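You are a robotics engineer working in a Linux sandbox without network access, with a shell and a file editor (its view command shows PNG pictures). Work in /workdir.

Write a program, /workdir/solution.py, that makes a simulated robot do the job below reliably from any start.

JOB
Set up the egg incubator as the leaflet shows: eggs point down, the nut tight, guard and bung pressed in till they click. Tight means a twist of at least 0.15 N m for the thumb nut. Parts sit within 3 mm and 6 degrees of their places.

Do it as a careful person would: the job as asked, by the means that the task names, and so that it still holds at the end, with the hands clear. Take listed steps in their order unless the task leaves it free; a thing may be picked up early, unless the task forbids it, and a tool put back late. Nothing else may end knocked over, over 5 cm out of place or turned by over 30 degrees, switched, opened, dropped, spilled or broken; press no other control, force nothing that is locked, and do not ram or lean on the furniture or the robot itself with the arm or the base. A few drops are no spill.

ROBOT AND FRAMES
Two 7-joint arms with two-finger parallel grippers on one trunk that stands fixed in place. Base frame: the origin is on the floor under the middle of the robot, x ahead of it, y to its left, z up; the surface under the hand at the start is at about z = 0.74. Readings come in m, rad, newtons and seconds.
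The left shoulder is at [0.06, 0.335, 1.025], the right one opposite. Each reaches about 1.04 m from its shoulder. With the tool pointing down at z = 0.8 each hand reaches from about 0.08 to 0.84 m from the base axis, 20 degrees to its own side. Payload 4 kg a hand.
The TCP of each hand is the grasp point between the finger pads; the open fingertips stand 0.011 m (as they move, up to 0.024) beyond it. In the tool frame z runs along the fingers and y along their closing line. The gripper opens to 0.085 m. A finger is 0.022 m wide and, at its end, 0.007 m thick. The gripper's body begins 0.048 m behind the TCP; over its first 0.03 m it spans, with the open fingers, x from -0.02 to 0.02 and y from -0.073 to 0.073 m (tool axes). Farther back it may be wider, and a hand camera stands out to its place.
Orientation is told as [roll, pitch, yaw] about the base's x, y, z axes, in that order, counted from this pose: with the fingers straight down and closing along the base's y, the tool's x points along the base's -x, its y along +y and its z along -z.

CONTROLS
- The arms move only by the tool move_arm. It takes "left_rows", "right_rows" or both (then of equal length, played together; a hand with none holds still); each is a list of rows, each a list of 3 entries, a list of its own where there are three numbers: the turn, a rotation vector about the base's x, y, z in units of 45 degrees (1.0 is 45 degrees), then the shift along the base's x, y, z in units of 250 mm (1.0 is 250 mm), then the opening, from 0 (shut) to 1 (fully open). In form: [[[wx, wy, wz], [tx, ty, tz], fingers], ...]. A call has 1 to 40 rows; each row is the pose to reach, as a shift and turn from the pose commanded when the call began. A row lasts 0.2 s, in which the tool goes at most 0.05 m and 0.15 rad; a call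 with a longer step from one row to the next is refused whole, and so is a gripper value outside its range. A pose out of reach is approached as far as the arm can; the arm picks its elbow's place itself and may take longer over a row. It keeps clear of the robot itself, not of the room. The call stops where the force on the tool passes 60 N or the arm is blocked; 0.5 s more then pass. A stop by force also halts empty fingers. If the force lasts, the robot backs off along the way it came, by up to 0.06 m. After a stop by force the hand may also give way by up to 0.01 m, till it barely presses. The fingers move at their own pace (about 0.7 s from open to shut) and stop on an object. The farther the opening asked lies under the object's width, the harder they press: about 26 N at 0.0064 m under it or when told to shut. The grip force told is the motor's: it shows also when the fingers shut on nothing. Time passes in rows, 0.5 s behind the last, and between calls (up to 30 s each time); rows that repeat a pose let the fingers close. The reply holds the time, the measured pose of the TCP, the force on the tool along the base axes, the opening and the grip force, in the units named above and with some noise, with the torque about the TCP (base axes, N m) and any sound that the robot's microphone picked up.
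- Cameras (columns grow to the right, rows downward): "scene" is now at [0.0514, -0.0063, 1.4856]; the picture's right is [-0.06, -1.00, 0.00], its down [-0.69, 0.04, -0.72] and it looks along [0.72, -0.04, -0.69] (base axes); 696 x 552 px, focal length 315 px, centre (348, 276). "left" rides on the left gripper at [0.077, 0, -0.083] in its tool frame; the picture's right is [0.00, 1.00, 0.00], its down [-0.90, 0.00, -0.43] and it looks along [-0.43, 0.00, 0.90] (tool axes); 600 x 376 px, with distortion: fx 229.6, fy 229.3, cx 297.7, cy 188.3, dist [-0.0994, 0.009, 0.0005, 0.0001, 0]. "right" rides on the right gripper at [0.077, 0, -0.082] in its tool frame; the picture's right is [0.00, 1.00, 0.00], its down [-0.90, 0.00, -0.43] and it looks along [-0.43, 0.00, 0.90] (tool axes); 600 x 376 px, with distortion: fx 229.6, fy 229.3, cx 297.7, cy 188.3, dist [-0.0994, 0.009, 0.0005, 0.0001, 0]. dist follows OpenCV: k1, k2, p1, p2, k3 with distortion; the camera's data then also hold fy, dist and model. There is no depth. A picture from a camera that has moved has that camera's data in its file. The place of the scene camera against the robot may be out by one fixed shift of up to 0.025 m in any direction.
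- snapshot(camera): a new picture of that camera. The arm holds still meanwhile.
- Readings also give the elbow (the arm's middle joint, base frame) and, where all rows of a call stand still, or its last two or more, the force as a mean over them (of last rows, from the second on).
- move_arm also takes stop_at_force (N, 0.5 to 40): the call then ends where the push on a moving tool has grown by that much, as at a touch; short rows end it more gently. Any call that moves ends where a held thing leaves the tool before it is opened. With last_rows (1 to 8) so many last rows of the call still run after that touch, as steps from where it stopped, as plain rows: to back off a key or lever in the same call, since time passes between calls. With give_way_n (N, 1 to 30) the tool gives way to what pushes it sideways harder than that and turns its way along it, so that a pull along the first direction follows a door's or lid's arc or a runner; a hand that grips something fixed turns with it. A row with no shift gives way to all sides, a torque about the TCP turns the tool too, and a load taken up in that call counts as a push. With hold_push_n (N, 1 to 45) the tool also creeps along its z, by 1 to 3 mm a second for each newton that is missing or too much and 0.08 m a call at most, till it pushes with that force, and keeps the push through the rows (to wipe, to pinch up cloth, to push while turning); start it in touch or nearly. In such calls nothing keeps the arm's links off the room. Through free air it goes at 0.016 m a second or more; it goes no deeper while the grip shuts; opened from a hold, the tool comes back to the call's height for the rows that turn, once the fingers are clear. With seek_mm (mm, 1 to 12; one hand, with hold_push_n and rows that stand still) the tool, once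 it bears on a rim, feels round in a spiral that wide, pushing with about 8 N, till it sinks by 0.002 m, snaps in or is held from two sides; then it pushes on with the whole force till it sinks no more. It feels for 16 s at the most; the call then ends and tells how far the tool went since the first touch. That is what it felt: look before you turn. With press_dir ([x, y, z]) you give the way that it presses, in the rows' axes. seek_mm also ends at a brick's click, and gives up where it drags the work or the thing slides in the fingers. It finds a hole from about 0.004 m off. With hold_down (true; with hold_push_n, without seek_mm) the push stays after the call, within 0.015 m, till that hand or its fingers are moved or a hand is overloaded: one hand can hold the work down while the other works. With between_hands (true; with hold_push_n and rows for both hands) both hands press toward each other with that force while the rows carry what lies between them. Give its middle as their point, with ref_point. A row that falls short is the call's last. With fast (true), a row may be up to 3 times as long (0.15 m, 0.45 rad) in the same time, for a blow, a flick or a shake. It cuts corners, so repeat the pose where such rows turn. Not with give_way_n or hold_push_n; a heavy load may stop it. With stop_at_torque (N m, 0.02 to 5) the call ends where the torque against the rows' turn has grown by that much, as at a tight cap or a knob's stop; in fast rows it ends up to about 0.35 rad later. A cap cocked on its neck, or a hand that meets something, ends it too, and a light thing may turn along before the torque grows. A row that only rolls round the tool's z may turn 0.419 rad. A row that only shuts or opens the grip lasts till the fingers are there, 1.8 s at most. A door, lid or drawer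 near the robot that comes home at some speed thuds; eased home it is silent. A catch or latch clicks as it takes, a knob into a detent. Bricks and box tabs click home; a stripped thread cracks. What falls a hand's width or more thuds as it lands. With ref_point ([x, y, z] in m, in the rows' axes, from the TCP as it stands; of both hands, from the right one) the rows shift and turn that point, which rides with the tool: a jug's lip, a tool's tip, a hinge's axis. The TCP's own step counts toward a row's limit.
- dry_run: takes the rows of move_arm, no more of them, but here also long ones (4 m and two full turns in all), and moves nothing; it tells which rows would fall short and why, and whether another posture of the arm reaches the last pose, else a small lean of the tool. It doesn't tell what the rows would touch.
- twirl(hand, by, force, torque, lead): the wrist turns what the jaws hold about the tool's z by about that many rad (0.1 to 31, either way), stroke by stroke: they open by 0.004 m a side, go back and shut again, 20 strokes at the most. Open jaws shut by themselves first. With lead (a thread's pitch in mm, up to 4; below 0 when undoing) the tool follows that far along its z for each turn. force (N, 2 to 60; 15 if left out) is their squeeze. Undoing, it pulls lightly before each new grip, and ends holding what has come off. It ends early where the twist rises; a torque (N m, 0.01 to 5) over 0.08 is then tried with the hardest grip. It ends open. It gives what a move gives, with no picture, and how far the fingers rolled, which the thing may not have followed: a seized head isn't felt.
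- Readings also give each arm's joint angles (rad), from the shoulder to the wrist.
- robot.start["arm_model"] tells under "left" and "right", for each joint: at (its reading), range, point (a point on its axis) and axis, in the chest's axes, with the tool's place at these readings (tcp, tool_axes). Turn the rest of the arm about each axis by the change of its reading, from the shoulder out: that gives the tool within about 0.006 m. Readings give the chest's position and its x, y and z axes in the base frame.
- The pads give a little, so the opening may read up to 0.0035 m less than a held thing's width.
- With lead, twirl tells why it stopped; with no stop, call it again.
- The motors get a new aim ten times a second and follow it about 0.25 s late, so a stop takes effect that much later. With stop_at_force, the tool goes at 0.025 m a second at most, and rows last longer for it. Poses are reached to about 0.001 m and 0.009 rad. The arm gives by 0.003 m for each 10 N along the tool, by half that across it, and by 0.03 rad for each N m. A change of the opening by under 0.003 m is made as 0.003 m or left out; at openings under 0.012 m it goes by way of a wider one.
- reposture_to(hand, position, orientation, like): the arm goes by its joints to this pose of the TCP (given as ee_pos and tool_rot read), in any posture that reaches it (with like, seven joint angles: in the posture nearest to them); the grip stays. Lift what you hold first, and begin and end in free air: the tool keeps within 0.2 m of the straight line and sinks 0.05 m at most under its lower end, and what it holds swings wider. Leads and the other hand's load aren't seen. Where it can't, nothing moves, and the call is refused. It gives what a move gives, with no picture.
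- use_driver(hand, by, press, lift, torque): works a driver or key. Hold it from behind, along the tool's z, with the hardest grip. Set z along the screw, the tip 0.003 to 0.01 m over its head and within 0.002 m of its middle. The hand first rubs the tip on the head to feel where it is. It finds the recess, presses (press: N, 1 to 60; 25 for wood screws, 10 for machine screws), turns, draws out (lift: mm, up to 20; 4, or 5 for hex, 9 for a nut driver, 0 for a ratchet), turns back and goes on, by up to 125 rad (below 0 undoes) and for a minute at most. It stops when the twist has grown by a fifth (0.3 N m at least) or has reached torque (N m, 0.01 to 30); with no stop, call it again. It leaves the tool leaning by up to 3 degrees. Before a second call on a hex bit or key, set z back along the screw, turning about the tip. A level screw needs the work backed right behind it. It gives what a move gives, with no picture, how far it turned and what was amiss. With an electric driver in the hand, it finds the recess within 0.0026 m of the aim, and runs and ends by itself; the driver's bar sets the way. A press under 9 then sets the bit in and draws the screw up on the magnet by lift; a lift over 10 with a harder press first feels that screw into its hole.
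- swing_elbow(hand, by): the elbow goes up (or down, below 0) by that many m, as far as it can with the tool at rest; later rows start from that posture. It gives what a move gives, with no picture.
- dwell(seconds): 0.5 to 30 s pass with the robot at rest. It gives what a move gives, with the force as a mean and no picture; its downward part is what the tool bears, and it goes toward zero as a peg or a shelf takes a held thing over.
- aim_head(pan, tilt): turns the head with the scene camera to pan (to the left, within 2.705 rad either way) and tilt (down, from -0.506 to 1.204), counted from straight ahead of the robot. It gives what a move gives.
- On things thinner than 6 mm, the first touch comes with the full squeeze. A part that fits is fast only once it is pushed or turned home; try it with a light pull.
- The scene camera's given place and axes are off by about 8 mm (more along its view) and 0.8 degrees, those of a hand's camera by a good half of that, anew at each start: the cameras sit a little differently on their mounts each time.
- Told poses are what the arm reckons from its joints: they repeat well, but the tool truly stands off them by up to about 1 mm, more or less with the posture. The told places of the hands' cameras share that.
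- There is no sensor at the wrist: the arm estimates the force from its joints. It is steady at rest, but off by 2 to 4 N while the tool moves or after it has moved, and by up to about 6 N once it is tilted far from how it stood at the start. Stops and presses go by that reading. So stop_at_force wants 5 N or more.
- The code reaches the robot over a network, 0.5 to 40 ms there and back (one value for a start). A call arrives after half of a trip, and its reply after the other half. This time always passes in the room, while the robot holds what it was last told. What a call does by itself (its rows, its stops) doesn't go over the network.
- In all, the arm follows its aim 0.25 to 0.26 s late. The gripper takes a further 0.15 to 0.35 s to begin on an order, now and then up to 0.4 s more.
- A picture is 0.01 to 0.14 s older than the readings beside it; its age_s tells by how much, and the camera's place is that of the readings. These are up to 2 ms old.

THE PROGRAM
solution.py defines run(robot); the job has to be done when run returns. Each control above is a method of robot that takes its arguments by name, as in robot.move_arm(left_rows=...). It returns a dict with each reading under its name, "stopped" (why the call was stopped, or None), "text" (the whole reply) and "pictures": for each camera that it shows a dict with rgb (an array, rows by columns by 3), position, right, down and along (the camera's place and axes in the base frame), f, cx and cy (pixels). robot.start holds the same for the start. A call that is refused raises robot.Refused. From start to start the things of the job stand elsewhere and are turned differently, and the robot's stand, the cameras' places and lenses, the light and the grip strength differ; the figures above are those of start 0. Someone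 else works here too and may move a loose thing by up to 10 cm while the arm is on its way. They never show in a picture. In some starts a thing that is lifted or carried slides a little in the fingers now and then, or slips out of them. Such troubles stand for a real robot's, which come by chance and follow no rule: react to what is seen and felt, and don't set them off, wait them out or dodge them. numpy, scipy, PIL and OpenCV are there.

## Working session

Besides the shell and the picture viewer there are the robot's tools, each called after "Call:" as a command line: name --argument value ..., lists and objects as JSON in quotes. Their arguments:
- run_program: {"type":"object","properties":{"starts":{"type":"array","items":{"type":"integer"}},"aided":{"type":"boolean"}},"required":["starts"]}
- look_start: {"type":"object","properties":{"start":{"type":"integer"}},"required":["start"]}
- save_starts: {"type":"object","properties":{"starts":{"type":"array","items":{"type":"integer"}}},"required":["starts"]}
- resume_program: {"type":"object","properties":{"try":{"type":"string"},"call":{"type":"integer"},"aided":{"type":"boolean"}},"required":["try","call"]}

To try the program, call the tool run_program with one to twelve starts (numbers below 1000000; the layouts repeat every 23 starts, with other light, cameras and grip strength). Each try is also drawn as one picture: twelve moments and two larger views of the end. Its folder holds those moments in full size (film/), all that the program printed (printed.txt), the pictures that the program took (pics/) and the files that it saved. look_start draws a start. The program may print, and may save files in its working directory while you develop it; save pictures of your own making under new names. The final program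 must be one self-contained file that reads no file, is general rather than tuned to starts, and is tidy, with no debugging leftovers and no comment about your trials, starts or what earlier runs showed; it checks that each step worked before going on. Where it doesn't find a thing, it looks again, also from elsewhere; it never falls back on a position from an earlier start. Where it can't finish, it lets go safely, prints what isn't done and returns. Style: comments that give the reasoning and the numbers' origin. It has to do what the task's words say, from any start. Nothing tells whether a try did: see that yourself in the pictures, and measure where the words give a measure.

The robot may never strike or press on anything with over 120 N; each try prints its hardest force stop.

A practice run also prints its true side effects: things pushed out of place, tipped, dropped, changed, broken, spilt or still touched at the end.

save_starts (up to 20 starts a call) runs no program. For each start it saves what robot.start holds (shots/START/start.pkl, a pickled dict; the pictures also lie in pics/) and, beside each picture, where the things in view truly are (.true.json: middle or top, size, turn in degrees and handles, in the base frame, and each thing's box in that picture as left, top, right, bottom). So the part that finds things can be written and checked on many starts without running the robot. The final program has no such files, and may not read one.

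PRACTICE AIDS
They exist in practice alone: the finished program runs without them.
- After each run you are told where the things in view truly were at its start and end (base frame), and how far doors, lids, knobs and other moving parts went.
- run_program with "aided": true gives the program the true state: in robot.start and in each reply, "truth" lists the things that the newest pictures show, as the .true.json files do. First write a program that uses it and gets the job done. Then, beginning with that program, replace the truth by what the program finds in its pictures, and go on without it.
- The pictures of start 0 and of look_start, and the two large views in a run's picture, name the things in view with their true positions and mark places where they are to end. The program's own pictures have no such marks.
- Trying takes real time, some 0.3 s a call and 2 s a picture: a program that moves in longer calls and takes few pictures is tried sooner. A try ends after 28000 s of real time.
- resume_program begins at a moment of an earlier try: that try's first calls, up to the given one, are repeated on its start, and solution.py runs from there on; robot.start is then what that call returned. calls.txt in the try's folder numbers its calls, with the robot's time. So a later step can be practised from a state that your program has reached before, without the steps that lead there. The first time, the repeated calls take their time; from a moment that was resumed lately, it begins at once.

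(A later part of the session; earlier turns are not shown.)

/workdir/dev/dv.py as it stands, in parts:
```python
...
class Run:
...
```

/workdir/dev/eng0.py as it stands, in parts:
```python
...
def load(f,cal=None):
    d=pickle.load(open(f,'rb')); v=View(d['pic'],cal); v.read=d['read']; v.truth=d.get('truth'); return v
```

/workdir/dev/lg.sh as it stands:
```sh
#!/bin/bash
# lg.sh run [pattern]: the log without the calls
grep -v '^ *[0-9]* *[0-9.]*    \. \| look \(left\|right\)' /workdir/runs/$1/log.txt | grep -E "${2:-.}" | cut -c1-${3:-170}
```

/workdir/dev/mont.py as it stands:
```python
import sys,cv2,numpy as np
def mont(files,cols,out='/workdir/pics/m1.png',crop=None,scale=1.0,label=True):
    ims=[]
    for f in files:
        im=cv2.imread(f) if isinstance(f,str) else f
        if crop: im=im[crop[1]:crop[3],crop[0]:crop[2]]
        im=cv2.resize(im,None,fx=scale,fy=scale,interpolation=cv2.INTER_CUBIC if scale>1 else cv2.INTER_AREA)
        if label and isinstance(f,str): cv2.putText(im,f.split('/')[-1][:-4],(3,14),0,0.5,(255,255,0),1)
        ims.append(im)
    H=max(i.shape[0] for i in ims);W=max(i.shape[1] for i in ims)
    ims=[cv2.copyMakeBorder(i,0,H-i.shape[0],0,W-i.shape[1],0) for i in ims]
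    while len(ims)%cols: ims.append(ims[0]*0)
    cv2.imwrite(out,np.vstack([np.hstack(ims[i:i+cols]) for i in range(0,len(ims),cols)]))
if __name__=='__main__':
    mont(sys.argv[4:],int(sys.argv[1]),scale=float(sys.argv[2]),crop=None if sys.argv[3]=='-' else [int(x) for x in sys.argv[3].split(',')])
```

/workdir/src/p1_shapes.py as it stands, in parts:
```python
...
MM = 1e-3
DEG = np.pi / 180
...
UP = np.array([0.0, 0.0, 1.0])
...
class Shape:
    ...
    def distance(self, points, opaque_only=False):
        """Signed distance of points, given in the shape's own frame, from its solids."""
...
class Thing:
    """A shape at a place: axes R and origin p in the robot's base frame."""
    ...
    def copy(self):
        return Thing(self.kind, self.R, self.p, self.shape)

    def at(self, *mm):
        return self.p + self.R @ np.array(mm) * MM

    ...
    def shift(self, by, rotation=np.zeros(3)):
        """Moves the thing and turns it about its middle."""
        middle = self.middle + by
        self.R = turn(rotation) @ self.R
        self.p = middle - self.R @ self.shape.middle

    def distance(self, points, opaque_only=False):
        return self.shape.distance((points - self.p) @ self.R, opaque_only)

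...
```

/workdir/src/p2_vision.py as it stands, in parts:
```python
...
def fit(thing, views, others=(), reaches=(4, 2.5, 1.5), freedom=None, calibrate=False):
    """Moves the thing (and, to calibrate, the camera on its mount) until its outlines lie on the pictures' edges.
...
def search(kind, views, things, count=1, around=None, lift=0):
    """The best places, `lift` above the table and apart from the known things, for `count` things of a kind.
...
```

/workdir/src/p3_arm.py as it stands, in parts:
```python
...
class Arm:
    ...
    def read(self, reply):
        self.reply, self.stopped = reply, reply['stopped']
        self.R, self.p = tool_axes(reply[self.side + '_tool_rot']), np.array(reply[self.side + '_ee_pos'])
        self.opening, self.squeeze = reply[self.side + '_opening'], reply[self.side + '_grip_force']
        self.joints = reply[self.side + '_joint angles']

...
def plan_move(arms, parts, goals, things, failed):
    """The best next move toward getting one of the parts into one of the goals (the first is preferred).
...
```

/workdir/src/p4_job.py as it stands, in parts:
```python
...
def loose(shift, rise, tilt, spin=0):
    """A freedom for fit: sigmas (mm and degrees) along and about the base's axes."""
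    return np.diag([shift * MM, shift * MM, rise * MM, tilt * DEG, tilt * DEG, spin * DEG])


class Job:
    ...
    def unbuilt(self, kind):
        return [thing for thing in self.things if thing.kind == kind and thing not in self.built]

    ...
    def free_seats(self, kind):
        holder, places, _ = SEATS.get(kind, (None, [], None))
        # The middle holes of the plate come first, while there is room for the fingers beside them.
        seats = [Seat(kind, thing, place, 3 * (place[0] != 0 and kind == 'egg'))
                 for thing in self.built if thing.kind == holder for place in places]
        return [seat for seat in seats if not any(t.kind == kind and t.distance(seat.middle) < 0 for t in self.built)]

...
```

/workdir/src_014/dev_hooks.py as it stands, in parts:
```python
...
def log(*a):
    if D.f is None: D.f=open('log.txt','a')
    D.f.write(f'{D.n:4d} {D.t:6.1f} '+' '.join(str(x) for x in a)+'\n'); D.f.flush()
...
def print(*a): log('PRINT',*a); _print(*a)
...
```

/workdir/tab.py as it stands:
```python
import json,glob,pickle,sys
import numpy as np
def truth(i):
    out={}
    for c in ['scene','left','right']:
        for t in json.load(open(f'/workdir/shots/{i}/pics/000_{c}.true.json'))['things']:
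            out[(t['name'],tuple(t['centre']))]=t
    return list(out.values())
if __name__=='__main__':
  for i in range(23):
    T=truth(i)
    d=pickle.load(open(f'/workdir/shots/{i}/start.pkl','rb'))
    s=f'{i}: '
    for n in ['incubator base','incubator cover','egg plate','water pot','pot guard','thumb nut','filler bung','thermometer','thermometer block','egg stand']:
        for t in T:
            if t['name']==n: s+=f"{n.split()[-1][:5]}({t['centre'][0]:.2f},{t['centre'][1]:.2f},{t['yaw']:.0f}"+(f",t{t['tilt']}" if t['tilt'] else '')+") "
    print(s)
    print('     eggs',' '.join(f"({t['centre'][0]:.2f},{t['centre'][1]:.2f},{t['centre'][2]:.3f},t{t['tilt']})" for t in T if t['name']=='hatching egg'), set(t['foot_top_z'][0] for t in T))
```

```bash
cd /workdir && dev/lg.sh 016_start22 'STEP|PLAN|PRINT|LOST|CLOSER|refit.*egg|thing egg.*T1[0-9][0-9]' 200 | awk '/STEP 5 /,/STEP 10 /' | head -70; grep -n ' look ' runs/016_start12/log.txt | head -12 | awk '{printf $2" "}'
```

```text
 132  389.4 STEP 5 egg 1 cpu 22 real 544
 132  389.4 PLAN egg (435.8,-277.5,740.0) right cost 2.6 pitch 0 w 43 room 12 Seat (547.6,-157.7,770.6) t0 0.8s
 134  392.3 refit [134] egg:0.88(435.8,-277.8,740.0) t0.0 err(-0.2,0.2,-0.3) T0 moved (-0.1,-0.3,0.0)
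 138  396.9 refit [138] egg:0.92(435.9,-278.0,740.0) t0.0 err(-0.1,0.0,-0.3) T0 moved (0.1,-0.2,0.0)
 138  396.9 refit [134, 138] egg:0.92(435.8,-277.9,739.9) t0.0 err(-0.2,0.1,-0.4) T0 moved (0.0,-0.1,-0.1)
 152  415.5 STEP 6 egg 2 cpu 24 real 577
 152  415.5 PLAN egg (707.3,-579.9,740.0) right cost 3.2 pitch 7 w 43 room 12 Seat (611.3,-158.7,770.6) t0 0.6s
 154  419.9 refit [154] egg:0.88(707.7,-579.8,740.0) t0.0 err(-0.3,0.2,-0.3) T0 moved (0.4,0.0,0.0)
 158  424.2 refit [158] egg:0.82(707.8,-579.8,740.0) t0.0 err(-0.2,0.2,-0.3) T0 moved (0.1,0.1,0.0)
 158  424.2 refit [154, 158] egg:0.87(707.9,-579.8,740.3) t0.0 err(-0.1,0.2,-0.0) T0 moved (0.2,0.1,0.3)
 160  427.1 PRINT Setback: the egg slipped out of the fingers.
 166  437.0 refit [166, 164] egg:0.93(770.0,-582.8,740.0) t0.0 err(-0.0,0.2,-0.3) T0 moved (-0.1,0.1,0.0)
 166  437.0    thing egg:0.69(691.6,-571.9,755.0) t79.0 err(0.4,-1.4,-5.7) T138
 166  437.0 PLAN egg (765.8,-290.2,740.0) right cost 3.5 pitch 7 w 43 room 12 Seat (611.3,-158.7,770.6) t0 2.6s
 168  443.3 refit [168] egg:0.90(765.8,-289.8,740.0) t0.0 err(-0.2,0.2,-0.3) T0 moved (0.0,0.4,0.0)
 172  447.7 refit [172] egg:0.83(765.8,-289.9,740.0) t0.0 err(-0.2,0.1,-0.3) T0 moved (0.0,-0.0,0.0)
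 172  447.7 refit [168, 172] egg:0.89(765.9,-289.8,740.2) t0.0 err(-0.1,0.2,-0.1) T0 moved (0.1,0.1,0.2)
 186  465.6 STEP 7 egg 3 cpu 30 real 635
 186  465.6 PLAN egg (771.8,-215.8,740.0) right cost 5.1 pitch 7 w 43 room 12 Seat (548.4,-95.8,770.8) t0 2.2s
 188  470.2 refit [188] egg:0.91(772.0,-215.5,740.0) t0.0 err(-0.0,0.5,-0.3) T0 moved (0.2,0.4,0.0)
 192  474.7 refit [192] egg:0.91(771.9,-215.7,740.0) t0.0 err(-0.1,0.3,-0.3) T0 moved (-0.1,-0.2,0.0)
 192  474.7 refit [188, 192] egg:0.93(772.0,-215.6,740.1) t0.0 err(-0.0,0.4,-0.2) T0 moved (-0.0,-0.2,0.1)
 194  477.7 PRINT Setback: the egg slipped out of the fingers.
 200  488.1 refit [200, 198] egg:0.93(776.3,-135.2,740.0) t0.0 err(-0.7,-0.2,-0.3) T0 moved (-0.3,0.9,0.0)
 200  488.1    thing egg:0.30(691.6,-571.9,755.0) t79.0 err(0.4,-1.4,-5.7) T138
 200  488.1    thing egg:0.82(753.9,-208.1,755.0) t79.0 err(-0.3,-0.4,-1.7) T102
 200  488.1 PLAN egg (753.9,-208.1,755.0) right cost 17.6 pitch -90 w 43 room 12 Thing (520.0,-370.6,755.0) t79 4.4s
 202  498.0 refit [202] egg:0.52(752.8,-206.6,755.0) t79.0 err(-0.3,1.3,-1.7) T102 moved (0.1,1.7,0.0)
 206  502.5 refit [206] egg:0.45(759.5,-208.8,755.0) t79.0 err(1.7,-2.1,-1.7) T102 moved (1.6,-3.5,0.0)
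 206  502.5 refit [202, 206] egg:0.56(753.7,-206.5,752.7) t79.0 err(-0.3,1.3,-4.0) T102 moved (-0.1,-0.0,-2.2)
 216  522.8 PLAN egg (520.0,-370.6,755.0) right cost 9.5 pitch 30 w 43 room 12 Seat (548.4,-95.8,770.8) t0 2.2s
 219  532.5 refit [219] egg:0.58(520.3,-371.9,755.0) t79.0 err(-0.5,-2.0,-0.7) T102 moved (0.5,-1.3,0.0)
 223  537.1 refit [223] LOST egg:0.58(520.3,-371.9,755.0) t79.0 err(-0.5,-2.0,-0.7) T102 rate 0.33 moved 
 223  537.1 PRINT Setback: the egg is not between the fingers.
 229  550.8    thing egg:0.37(691.6,-571.9,755.0) t79.0 err(0.4,-1.4,-5.7) T138
 229  550.8    thing egg:0.80(519.9,-367.9,755.0) t79.0 err(-0.8,1.9,-0.7) T102
 229  550.8 PLAN egg (519.9,-367.9,755.0) right cost 10.3 pitch -38 w 43 room 12 Seat (611.2,-220.4,770.8) t0 2.1s
 231  558.9 refit [231] egg:0.79(520.1,-368.9,755.0) t79.0 err(-0.8,0.9,-0.7) T102 moved (-0.0,-1.0,0.0)
 235  563.5 refit [235] egg:0.70(519.9,-368.6,755.0) t79.0 err(-0.5,1.2,-0.7) T102 moved (0.3,0.3,0.0)
 235  563.5 refit [231, 235] egg:0.77(520.0,-368.6,756.2) t79.0 err(-0.3,1.3,0.4) T102 moved (0.5,0.3,1.2)
 249  587.0 PLAN egg (612.2,-220.4,770.6) right cost 6.1 pitch 0 w 43 room 12 Seat (548.9,-97.0,771.1) t0 1.2s
 251  590.8 refit [251] egg:0.52(611.8,-219.3,770.6) t6.3 err(-1.3,1.9,-0.9) T22 moved (-0.4,1.1,0.0)
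 255  595.4 refit [255] egg:0.58(611.4,-219.0,770.6) t6.3 err(-1.7,2.3,-0.9) T22 moved (-0.5,0.3,0.0)
 255  595.4 refit [251, 255] egg:0.59(612.4,-220.5,772.7) t6.3 err(-0.6,0.7,1.3) T22 moved (0.6,-1.2,2.1)
 270  618.3 PLAN egg (547.5,-91.7,770.9) right cost 6.2 pitch -7 w 43 room 12 Seat (611.3,-95.8,771.5) t0 1.2s
 272  621.3 refit [272] egg:0.89(547.5,-91.9,770.9) t10.4 err(-0.2,0.1,0.2) T12 moved (0.0,-0.2,0.0)
 276  625.9 refit [276] egg:0.90(547.5,-91.5,770.9) t10.4 err(-0.3,0.6,0.2) T12 moved (-0.1,0.5,0.0)
 276  625.9 refit [272, 276] egg:0.91(547.5,-91.6,770.8) t10.4 err(-0.2,0.4,0.1) T12 moved (-0.0,0.3,-0.1)
 290  644.5 STEP 8 egg 4 cpu 52 real 848
 290  644.5 PLAN egg (776.3,-135.2,740.0) right cost 5.7 pitch 15 w 43 room 12 Seat (610.9,-219.4,771.3) t0 1.7s
 292  650.7 refit [292] egg:0.91(776.6,-134.9,740.0) t0.0 err(-0.4,0.1,-0.3) T0 moved (0.2,0.2,0.0)
 296  655.4 refit [296] egg:0.90(776.5,-135.0,740.0) t0.0 err(-0.5,0.0,-0.3) T0 moved (-0.0,-0.0,0.0)
 296  655.4 refit [292, 296] egg:0.93(776.5,-135.0,739.9) t0.0 err(-0.5,0.0,-0.4) T0 moved (-0.1,-0.0,-0.1)
 310  674.5 STEP 9 egg 5 cpu 55 real 887
 310  674.5 PLAN egg (770.0,-582.8,740.0) right cost 6.3 pitch 15 w 43 room 12 Seat (547.2,-219.8,771.4) t0 1.5s
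 312  679.0 refit [312] egg:0.91(769.8,-582.4,740.0) t0.0 err(-0.2,0.6,-0.3) T0 moved (-0.2,0.3,0.0)
 316  683.6 refit [316] egg:0.89(769.9,-583.0,740.0) t0.0 err(-0.1,0.0,-0.3) T0 moved (0.1,-0.5,0.0)
 316  683.6 refit [312, 316] egg:0.89(769.9,-582.9,740.1) t0.0 err(-0.1,0.1,-0.2) T0 moved (0.1,-0.4,0.1)
 330  702.9 STEP 10 egg 6 cpu 58 real 924
3 5 7 9 11 13 15 17 20 22 24 26 
```

```bash
cd /workdir && cat > /tmp/t.py <<'E'
import pickle,glob,collections
c=collections.Counter()
for f in glob.glob('runs/*/dev.pkl'):
    try: d=pickle.load(open(f,'rb'))
    except Exception: continue
    seen=set()
    for v in d['views']:
        for t in v['truth'] or []:
            if t['tilt']>6 and t['centre'][2]<0.79 and (v['held'] is None): seen.add((t['name'],t['tilt'],round(t['centre'][2],3)))
    c.update(seen)
for k in sorted(c): print(k,c[k])
E
python3 /tmp/t.py; python3 dev/dv.py 016_start22 3 1 - 164r 166r 202r 206r 219r 223r; cp pics/m1.png pics/m2.png;  python3 dev/dv.py 016_start12 2 1.5 - 3 5 7 9
```

```text
('filler bung', 90, 0.753) 1
('hatching egg', 56, 0.762) 1
('hatching egg', 79, 0.759) 8
('hatching egg', 79, 0.76) 7
('hatching egg', 102, 0.761) 1
('hatching egg', 102, 0.762) 2
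('hatching egg', 138, 0.766) 2
('hatching egg', 180, 0.768) 1
('thermometer', 90, 0.754) 11
('thermometer', 90, 0.755) 34
('thermometer', 180, 0.763) 1
```

View /workdir/pics/m2.png

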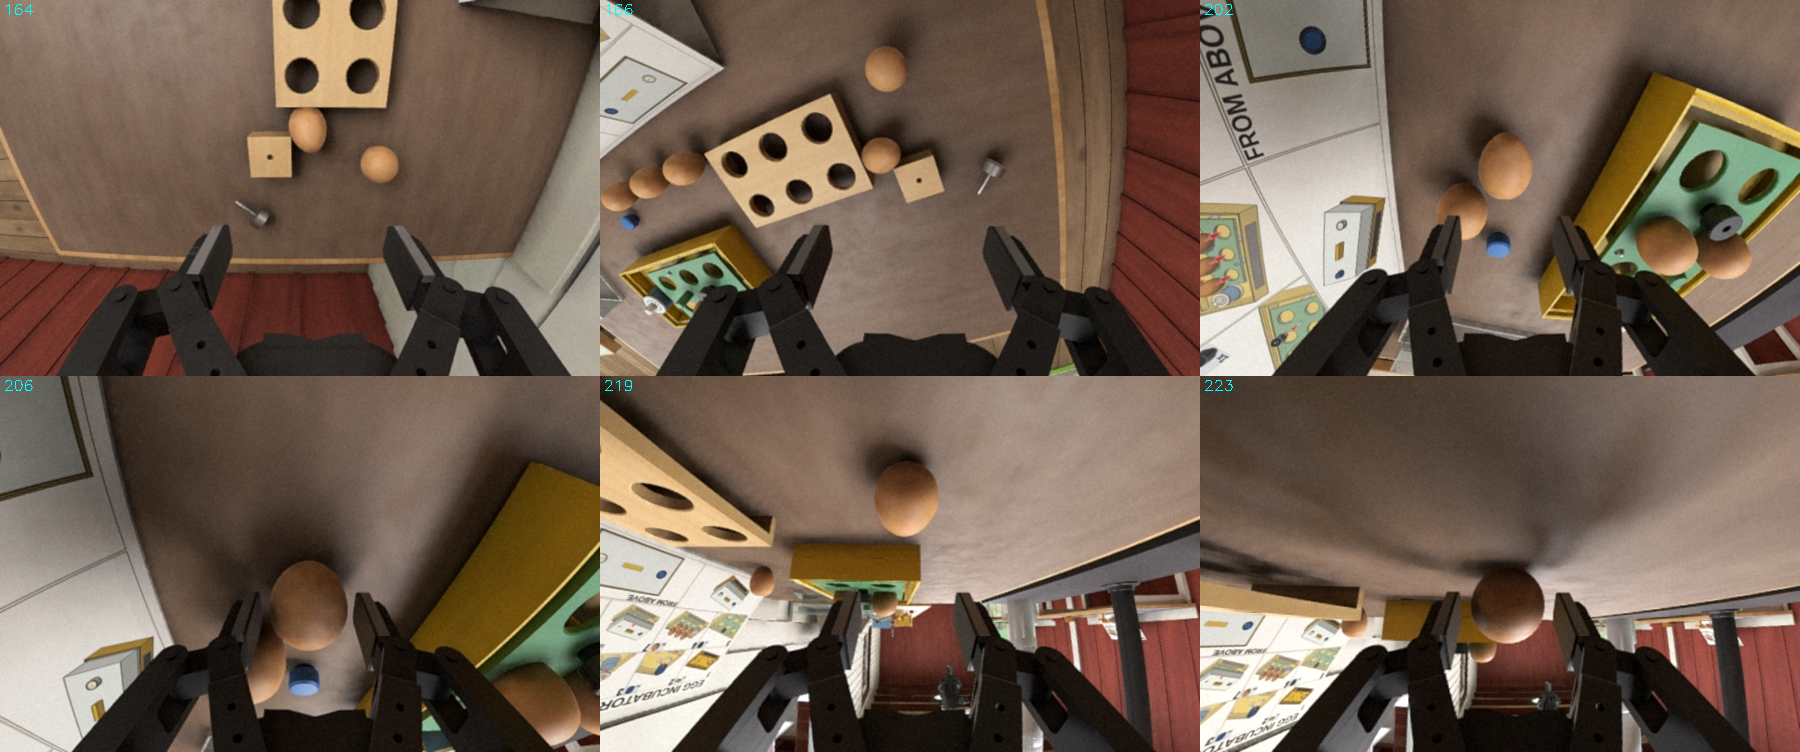

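View /workdir/pics/m1.png

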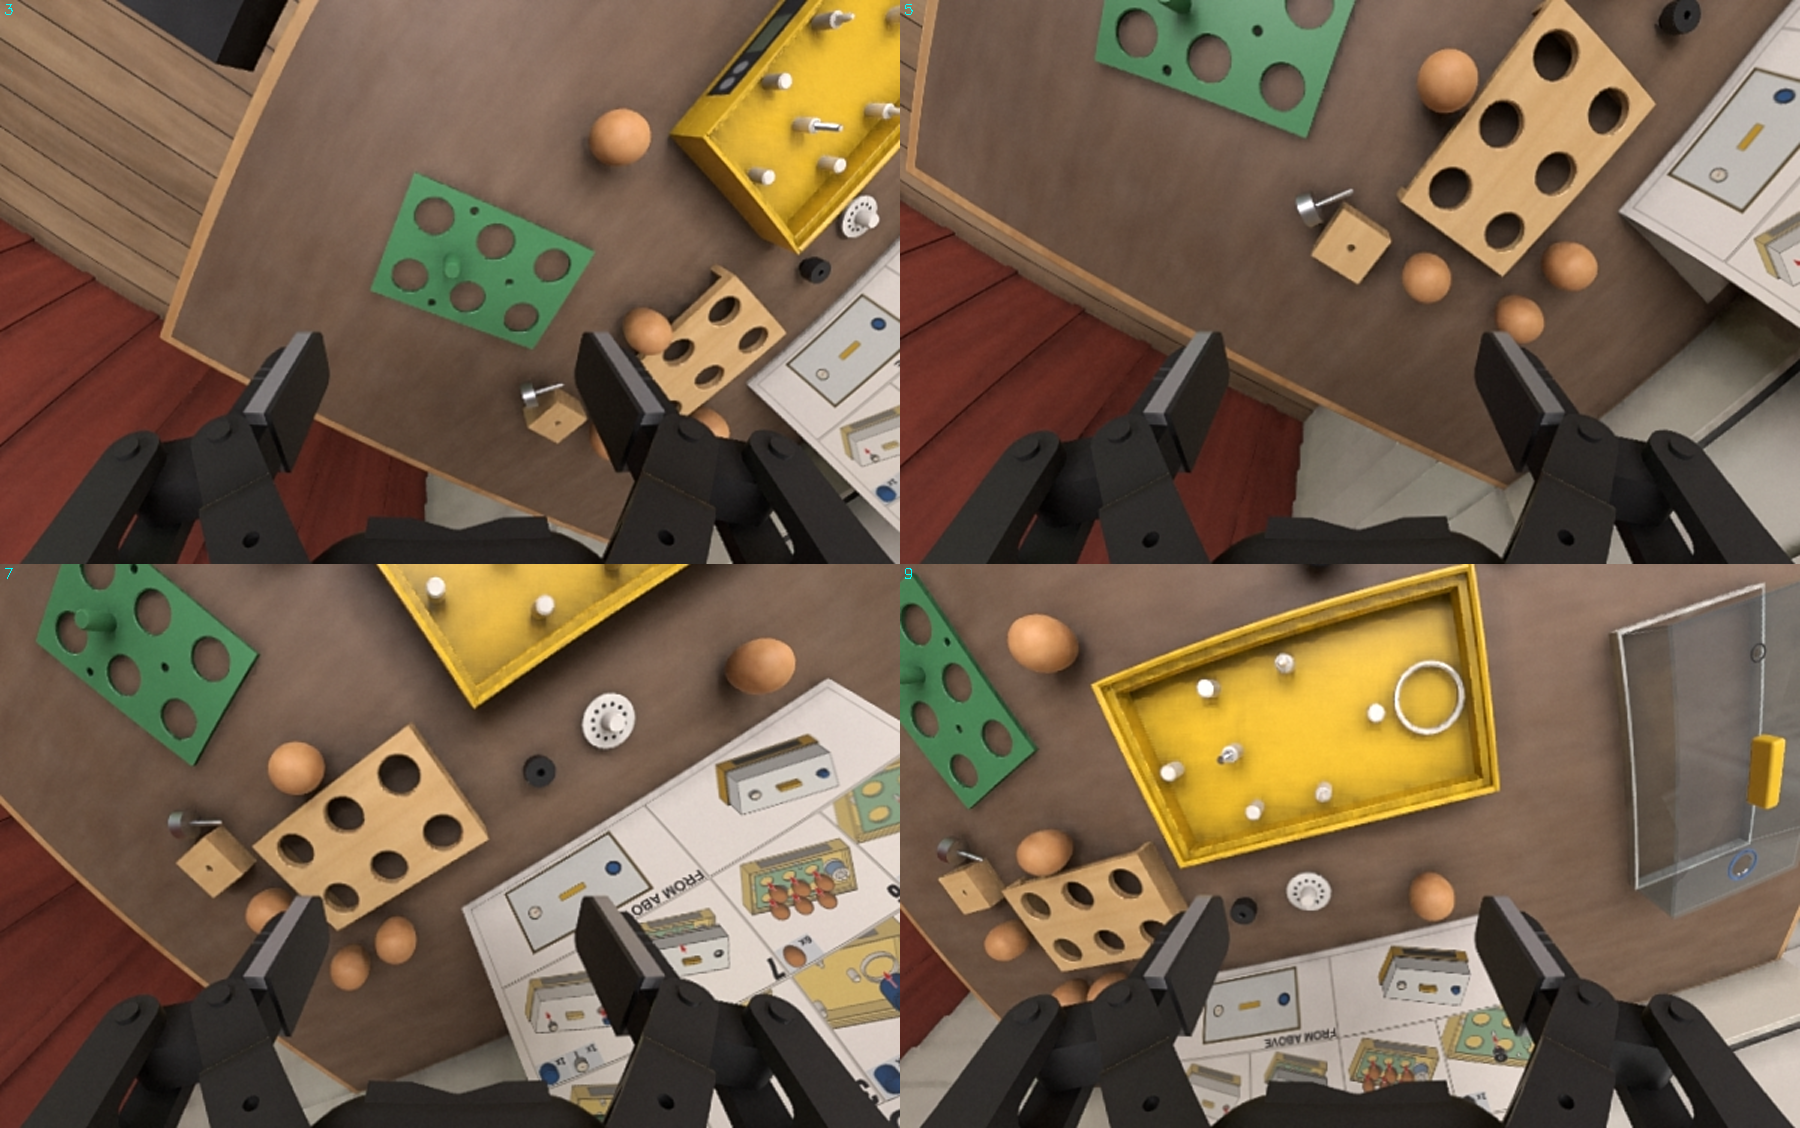

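```bash
cd /workdir && for f in runs/01[3-6]_*/log.txt; do grep -H -B1 'left the tool' $f | grep 'left the tool' | sed -E 's/runs.//; s/.log.txt//; s/ F \([^)]*\)//; s/q \([^)]*\)//' | cut -c1-150; done; cat dev/stats.py
```

```text
013_start9: 282  595.4    . move_ l 15  (659.5,131.2,976.9) (0.0,22.5,179.5) op 6.5 0.1   stopped in row 7 (left hand): the held thing left the tool; 
014_start1: 263  630.1    . move_ l 16  (582.8,323.0,976.3) (-0.4,0.0,158.0) op 5.2 0.0   stopped in row 7 (left hand): the held thing left the tool; 
014_start10:  40   59.2    . move_ l 6  (474.9,65.8,850.2) (0.1,7.9,60.0) op 40.0 0.0 q   stopped in row 6 (left hand): the held thing left the tool; 
014_start10: 124  204.1    . move_ r 6  (699.4,16.1,843.0) (0.0,15.1,-149.8) op 19.2 0.1 q   stopped in row 6 (right hand): the held thing left the to
014_start10: 235  595.4    . move_ r 14  (411.3,-224.8,884.5) (0.1,0.3,106.3) op 38.7 0.0   stopped in row 7 (right hand): the held thing left the too
014_start10: 330  772.3    . move_ r 6  (771.3,-333.0,861.3) (0.1,-14.9,74.7) op 38.7 0.0 q   stopped in row 6 (right hand): the held thing left the t
014_start5:  61  111.6    . move_ l 6  (399.0,226.2,849.7) (0.3,-7.5,164.6) op 39.4 0.1 q   stopped in row 6 (left hand): the held thing left the tool
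014_start5: 179  500.9    . move_ r 6  (436.6,-107.6,860.4) (-0.1,0.2,-150.0) op 38.6 0.1 q   stopped in row 6 (right hand): the held thing left the t
014_start5: 294  716.4    . move_ r 9  (566.6,-80.7,889.2) (0.7,0.0,-142.9) op 38.6 0.1   stopped in row 8 (right hand): the held thing left the tool;
014_start5: 308  742.8    . move_ r 6  (588.9,-122.7,844.6) (0.2,3.6,-89.0) op 38.6 0.0 q   stopped in row 6 (right hand): the held thing left the too
014_start9:  48   89.5    . move_ r 18  (485.8,-1.8,871.5) (-0.4,14.9,-69.6) op 39.6 0.0   stopped in row 4 (right hand): the held thing left the tool
015_start10: 235  593.0    . move_ r 24  (419.6,-357.5,899.8) (0.1,0.0,89.4) op 38.7 0.0   stopped in row 6 (right hand): the held thing left the tool
016_start14: 178  462.3    . move_ l 6  (607.2,-44.1,889.6) (-4.5,-5.1,71.2) op 39.3 0.0 q   stopped in row 6 (left hand): the held thing left the too
016_start16:  61   96.4    . move_ l 22  (520.6,4.2,889.6) (0.1,7.3,78.6) op 8.7 0.1   stopped in row 15 (left hand): the held thing left the tool; th
016_start22: 160  427.1    . move_ r 6  (706.1,-579.6,856.7) (0.1,7.6,179.5) op 38.8 0.0 q   stopped in row 6 (right hand): the held thing left the to
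016_start22: 194  477.7    . move_ r 6  (770.4,-216.3,859.2) (-0.2,7.5,-165.0) op 38.8 0.0 q   stopped in row 6 (right hand): the held thing left the 
import sys,re,glob,numpy as np,collections
S=collections.defaultdict(list); E=collections.defaultdict(list)
for f in sorted(glob.glob(f'/workdir/runs/{sys.argv[1]}/log.txt')):
    step=0
    for l in open(f):
        if ' STEP ' in l: step=int(l.split()[3])
        m=re.search(r'(thing|refit (\[.*?\])|inspect|load) (\w+):([\d.]+)\(.*?err\((.*?)\)',l)
        if not m or m[3]=='leaflet': continue
        c=m[1].split()[0]+(str(m[2].count(',')+1) if m[2] else '')
        if c=='thing' and step: continue
        e=np.array([float(x) for x in m[5].split(',')])
        if np.linalg.norm(e)>8: print('FAR',f.split('/')[-2],l.strip()[:110]) if c=='thing' else 0; continue
        S[m[3],c].append(float(m[4])); E[m[3],c].append(e)
for k in sorted({k for k,_ in S}):
    print(k,' | '.join(f"{c} {min(S[k,c]):.2f}/{np.median(S[k,c]):.2f} xy{np.sqrt(np.mean(np.array(E[k,c])[:,:2]**2)):.1f} z{np.mean(np.array(E[k,c])[:,2]):+.1f}" for c in('thing','refit1','refit2','load','inspect') if S.get((k,c))))
```

```bash
cd /workdir && cat > dev/eggm.py <<'E'
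exec(open('dev/dv.py').read().split("if __name__")[0])
import re
rows=[]
for d in sorted(glob.glob('runs/'+sys.argv[1])):
    if not os.path.exists(d+'/dev.pkl'): continue
    try: r=Run(os.path.basename(d))
    except Exception as x: print(d,x); continue
    L=open(d+'/log.txt').read().split('\n'); out=[]
    for i,l in enumerate(L):
        if 'inspect egg' in l:
            ns=[int(x) for x in re.search(r'refit \[([\d, ]+)\]',L[i-1]).group(1).split(',')]
            if any(n not in r.file for n in ns): continue
            vs=[r(n) for n in ns]; th=vs[-1].things; e=th[-1]; a=e.copy()
            fit(a,vs,th[:-1],(6,4,2.5,1.5),loose(3,2,5)); tr=[]
            for k in range(4):
                b=e.copy(); rv=20*DEG*np.array([np.cos(k*np.pi/2),np.sin(k*np.pi/2),0]); b.shift(np.cross(rv,UP*9*MM),rv)
                fit(b,vs,th[:-1],(8,6,4,2.5,1.5),loose(3,2,12)); tr.append(b)
            b=e.copy(); fit(b,vs,th[:-1],(8,6,4,2.5,1.5),loose(3,2,12)); c=max(tr+[b],key=lambda t:t.evidence)
            T=int(re.search(r" T(\d+)",l).group(1))
            out.append(f"T{T}: {a.score:.2f}/{a.tilt/DEG:.0f} {b.score:.2f}/{b.tilt/DEG:.0f} {c.score:.2f}/{c.tilt/DEG:.0f}")
    print(d[5:],' | '.join(out),flush=True)
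E
python3 dev/eggm.py '016_*' > /tmp/a.txt & python3 dev/eggm.py '014_start[456]' >/tmp/b.txt; python3 dev/eggm.py '014_start10' >>/tmp/b.txt; wait; cat /tmp/a.txt /tmp/b.txt
```

```text
016_start12 T1: 0.91/1 0.91/1 0.91/1 | T1: 0.93/1 0.93/1 0.93/1 | T0: 0.95/1 0.95/1 0.95/1 | T0: 0.93/1 0.93/1 0.93/1 | T0: 0.92/1 0.92/1 0.92/1 | T0: 0.94/1 0.94/2 0.94/2
016_start14 T19: 0.91/13 0.93/17 0.93/23 | T1: 0.80/1 0.80/1 0.81/1 | T0: 0.90/3 0.90/3 0.90/3 | T0: 0.80/0 0.81/1 0.81/1 | T0: 0.92/1 0.92/1 0.92/1 | T0: 0.93/0 0.93/0 0.93/0
016_start16 T0: 0.78/0 0.67/13 0.77/1 | T0: 0.80/3 0.80/3 0.80/3 | T1: 0.83/3 0.83/4 0.83/4 | T0: 0.85/2 0.85/3 0.86/3 | T0: 0.90/3 0.90/4 0.90/4 | T1: 0.84/2 0.84/2 0.84/2
016_start19 T0: 0.79/0 0.79/0 0.79/0 | T0: 0.87/1 0.87/1 0.87/1 | T1: 0.77/0 0.77/0 0.77/0 | T0: 0.88/1 0.88/1 0.88/1 | T0: 0.91/3 0.91/3 0.91/3 | T1: 0.93/2 0.93/3 0.93/3
016_start20 T1: 0.87/2 0.86/6 0.87/4 | T0: 0.89/0 0.89/1 0.89/0 | T1: 0.91/1 0.91/1 0.90/1 | T1: 0.91/1 0.91/1 0.91/1 | T2: 0.89/2 0.89/2 0.89/2 | T0: 0.87/1 0.87/1 0.87/2
016_start21 T1: 0.81/1 0.81/1 0.82/1 | T1: 0.91/2 0.91/3 0.91/3 | T1: 0.63/1 0.63/2 0.63/2 | T0: 0.89/1 0.89/1 0.91/1 | T1: 0.87/3 0.87/3 0.87/3 | T0: 0.92/1 0.92/1 0.92/1
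016_start22 T0: 0.84/2 0.84/2 0.85/2 | T0: 0.90/1 0.90/1 0.90/1 | T22: 0.59/7 0.60/14 0.61/18 | T12: 0.90/10 0.91/12 0.91/12 | T2: 0.89/2 0.89/2 0.90/2 | T0: 0.91/3 0.91/3 0.91/3 | T0: 0.88/2 0.88/2 0.89/4
016_start3 T1: 0.85/1 0.85/2 0.85/2 | T0: 0.91/1 0.91/1 0.91/1 | T1: 0.90/2 0.90/2 0.91/2 | T0: 0.90/0 0.90/1 0.90/1 | T0: 0.91/1 0.91/1 0.91/2 | T1: 0.92/1 0.92/1 0.92/1
014_start4 T0: 0.78/1 0.78/2 0.79/2 | T1: 0.86/2 0.86/2 0.86/2 | T1: 0.90/0 0.89/0 0.90/0 | T1: 0.81/1 0.81/1 0.82/2 | T1: 0.87/3 0.87/4 0.87/3 | T1: 0.93/1 0.93/2 0.93/3
014_start5 T0: 0.93/1 0.93/2 0.93/2 | T0: 0.86/1 0.86/1 0.86/2 | T0: 0.92/1 0.92/1 0.93/1 | T0: 0.91/1 0.92/1 0.92/1 | T1: 0.94/1 0.93/1 0.93/7 | T1: 0.93/1 0.93/1 0.93/1
014_start6 T0: 0.72/3 0.72/3 0.72/4 | T0: 0.84/2 0.84/3 0.84/4 | T0: 0.90/0 0.90/1 0.90/0 | T0: 0.76/5 0.76/6 0.77/6 | T5: 0.78/3 0.78/3 0.78/3 | T0: 0.90/1 0.90/1 0.90/1 | T0: 0.85/3 0.85/4 0.85/6
014_start10 T0: 0.93/0 0.93/0 0.93/0 | T0: 0.83/0 0.82/0 0.83/1 | T0: 0.84/1 0.84/1 0.85/1 | T175: 0.59/7 0.58/8 0.59/8 | T178: 0.59/3 0.59/4 0.59/4 | T1: 0.94/1 0.94/1 0.94/1 | T0: 0.73/2 0.73/2 0.73/2
```

```bash
cd /workdir && for f in runs/01[346]_*/log.txt; do awk -v f=$f '/PLAN egg/{s=""} /load egg|refit.*egg:|inspect egg|lower egg/{ if (match($0,/ T[0-9]+/)) t=substr($0,RSTART+2,RLENGTH-2); else t="-"; k=$3; s=s" "substr(k,1,2)":"t; if (k=="load") {match($0,/px [0-9.]+/); s=s"("substr($0,RSTART+3,RLENGTH-3)")"}; if (k=="inspect" && t+0>=2) {match($0,/ t[0-9.]+/); print substr(f,6,12),$1,s,"est",substr($0,RSTART+2,RLENGTH-2)} }' $f; done
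```

```text
013_start15/ 236  re:0 re:0 re:0 lo:8(0.45) lo:7(0.24) lo:- in:8 est 8.0
013_start2/l 254  re:0 re:0 re:0 lo:0(0.23) lo:0(0.15) lo:- in:2 est 1.5
013_start8/l 286  re:0 re:0 re:0 lo:1(0.43) lo:0(0.42) lo:- in:2 est 0.8
013_start9/l 171  re:79 re:79 re:79 lo:1(0.48) lo:0(0.41) lo:- in:2 est 1.9
013_start9/l 192  re:0 re:0 re:0 lo:5(0.56) lo:5(0.55) lo:- in:5 est 3.9
013_start9/l 232  re:0 re:0 re:0 lo:1(0.96) lo:2(0.10) lo:- in:2 est 1.7
014_start1/l 172  re:0 re:0 re:0 lo:0(0.27) lo:0(0.25) lo:- in:3 est 3.5
014_start1/l 213  re:0 re:0 re:0 lo:3(0.49) lo:3(0.48) lo:- in:4 est 3.1
014_start10/ 281  re:180 re:180 re:180 lo:175(1.09) lo:175(0.18) lo:- in:175 est 6.7
014_start10/ 301  re:175 re:175 re:175 lo:178(0.24) lo:178(0.06) lo:- in:178 est 3.2
014_start11/ 212  re:2 re:2 re:2 lo:2(0.16) lo:2(0.21) lo:- in:2 est 1.5
014_start6/l 248  re:0 re:0 re:0 lo:5(0.33) lo:5(0.44) lo:- in:5 est 3.2
014_start7/l 213  re:0 re:0 re:0 lo:1(0.19) lo:0(0.21) lo:- in:2 est 1.1
014_start7/l 254  re:1 re:1 re:1 lo:3(0.24) lo:3(0.28) lo:- in:3 est 2.6
016_start14/ 169  re:102 re:102 re:102 lo:21(2.36) lo:20(0.28) lo:- lo:20(0.27) lo:- in:19 est 13.4
016_start20/ 240  re:0 re:0 re:0 lo:0(0.15) lo:0(0.17) lo:- in:2 est 1.7
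016_start22/ 249  re:102 re:102 re:102 lo:24(0.18) lo:24(0.21) lo:- in:22 est 6.3
016_start22/ 270  re:22 re:22 re:22 lo:16(0.27) lo:16(0.33) lo:- in:12 est 10.4
016_start22/ 290  re:12 re:12 re:12 lo:2(0.11) lo:2(0.09) lo:- in:2 est 1.6
```

```bash
cd /workdir && cat > /tmp/t.py <<'E'
exec(open('dev/dv.py').read().split("if __name__")[0])
class Rob: 
    class Refused(Exception): pass
def load(run,k):
    st=next(s for s in Run(run).states if s['k']==k); r=Rob(); r.start=st['start']; job=Job(r)
    job.things=[Thing(*t[:3]) for t in st['things']]; job.built=[job.things[i] for i in st['built']]; return job
job=load('016_start12',13); th=job.unbuilt('thermometer')[0]; bl=job.unbuilt('block')[0]
print('stem',[round(bl.distance(th.at(0,0,z))*1e3,1) for z in range(0,47,5)])
for dy in (0,1,2,3,5,8):
    t=th.copy(); t.p=t.p+np.array([-.8,.6,0])*dy*MM; things=[x for x in job.things if x is not th]+[t]
    try: pl=plan_move(job.arms,[t],job.free_seats('thermometer'),things,[]); print(dy,pl.cost,pl.pitch/DEG,pl.width,pl.room,type(pl.goal))
    except Trouble as e: print(dy,e)
E
python3 /tmp/t.py; cd dev; python3 tp.py 0 12
```

```text
stem [np.float64(14.3), np.float64(10.7), np.float64(8.7), np.float64(9.2), np.float64(11.8), np.float64(14.4), np.float64(17.1), np.float64(19.7), np.float64(22.4), np.float64(25.1)]
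0 neither hand can take the thermometer where it is
1 neither hand can take the thermometer where it is
2 neither hand can take the thermometer where it is
3 neither hand can take the thermometer where it is
5 neither hand can take the thermometer where it is
8 neither hand can take the thermometer where it is
12: potR1 guaR1/7[0] plaR0 nutR1/7[r] eggR2 eggR3 eggR5/7 eggR6/15 eggR7/15 eggR9/22 covL2/-7 bunL1[0] theR11/90>t90 theR7/-38 9s
```

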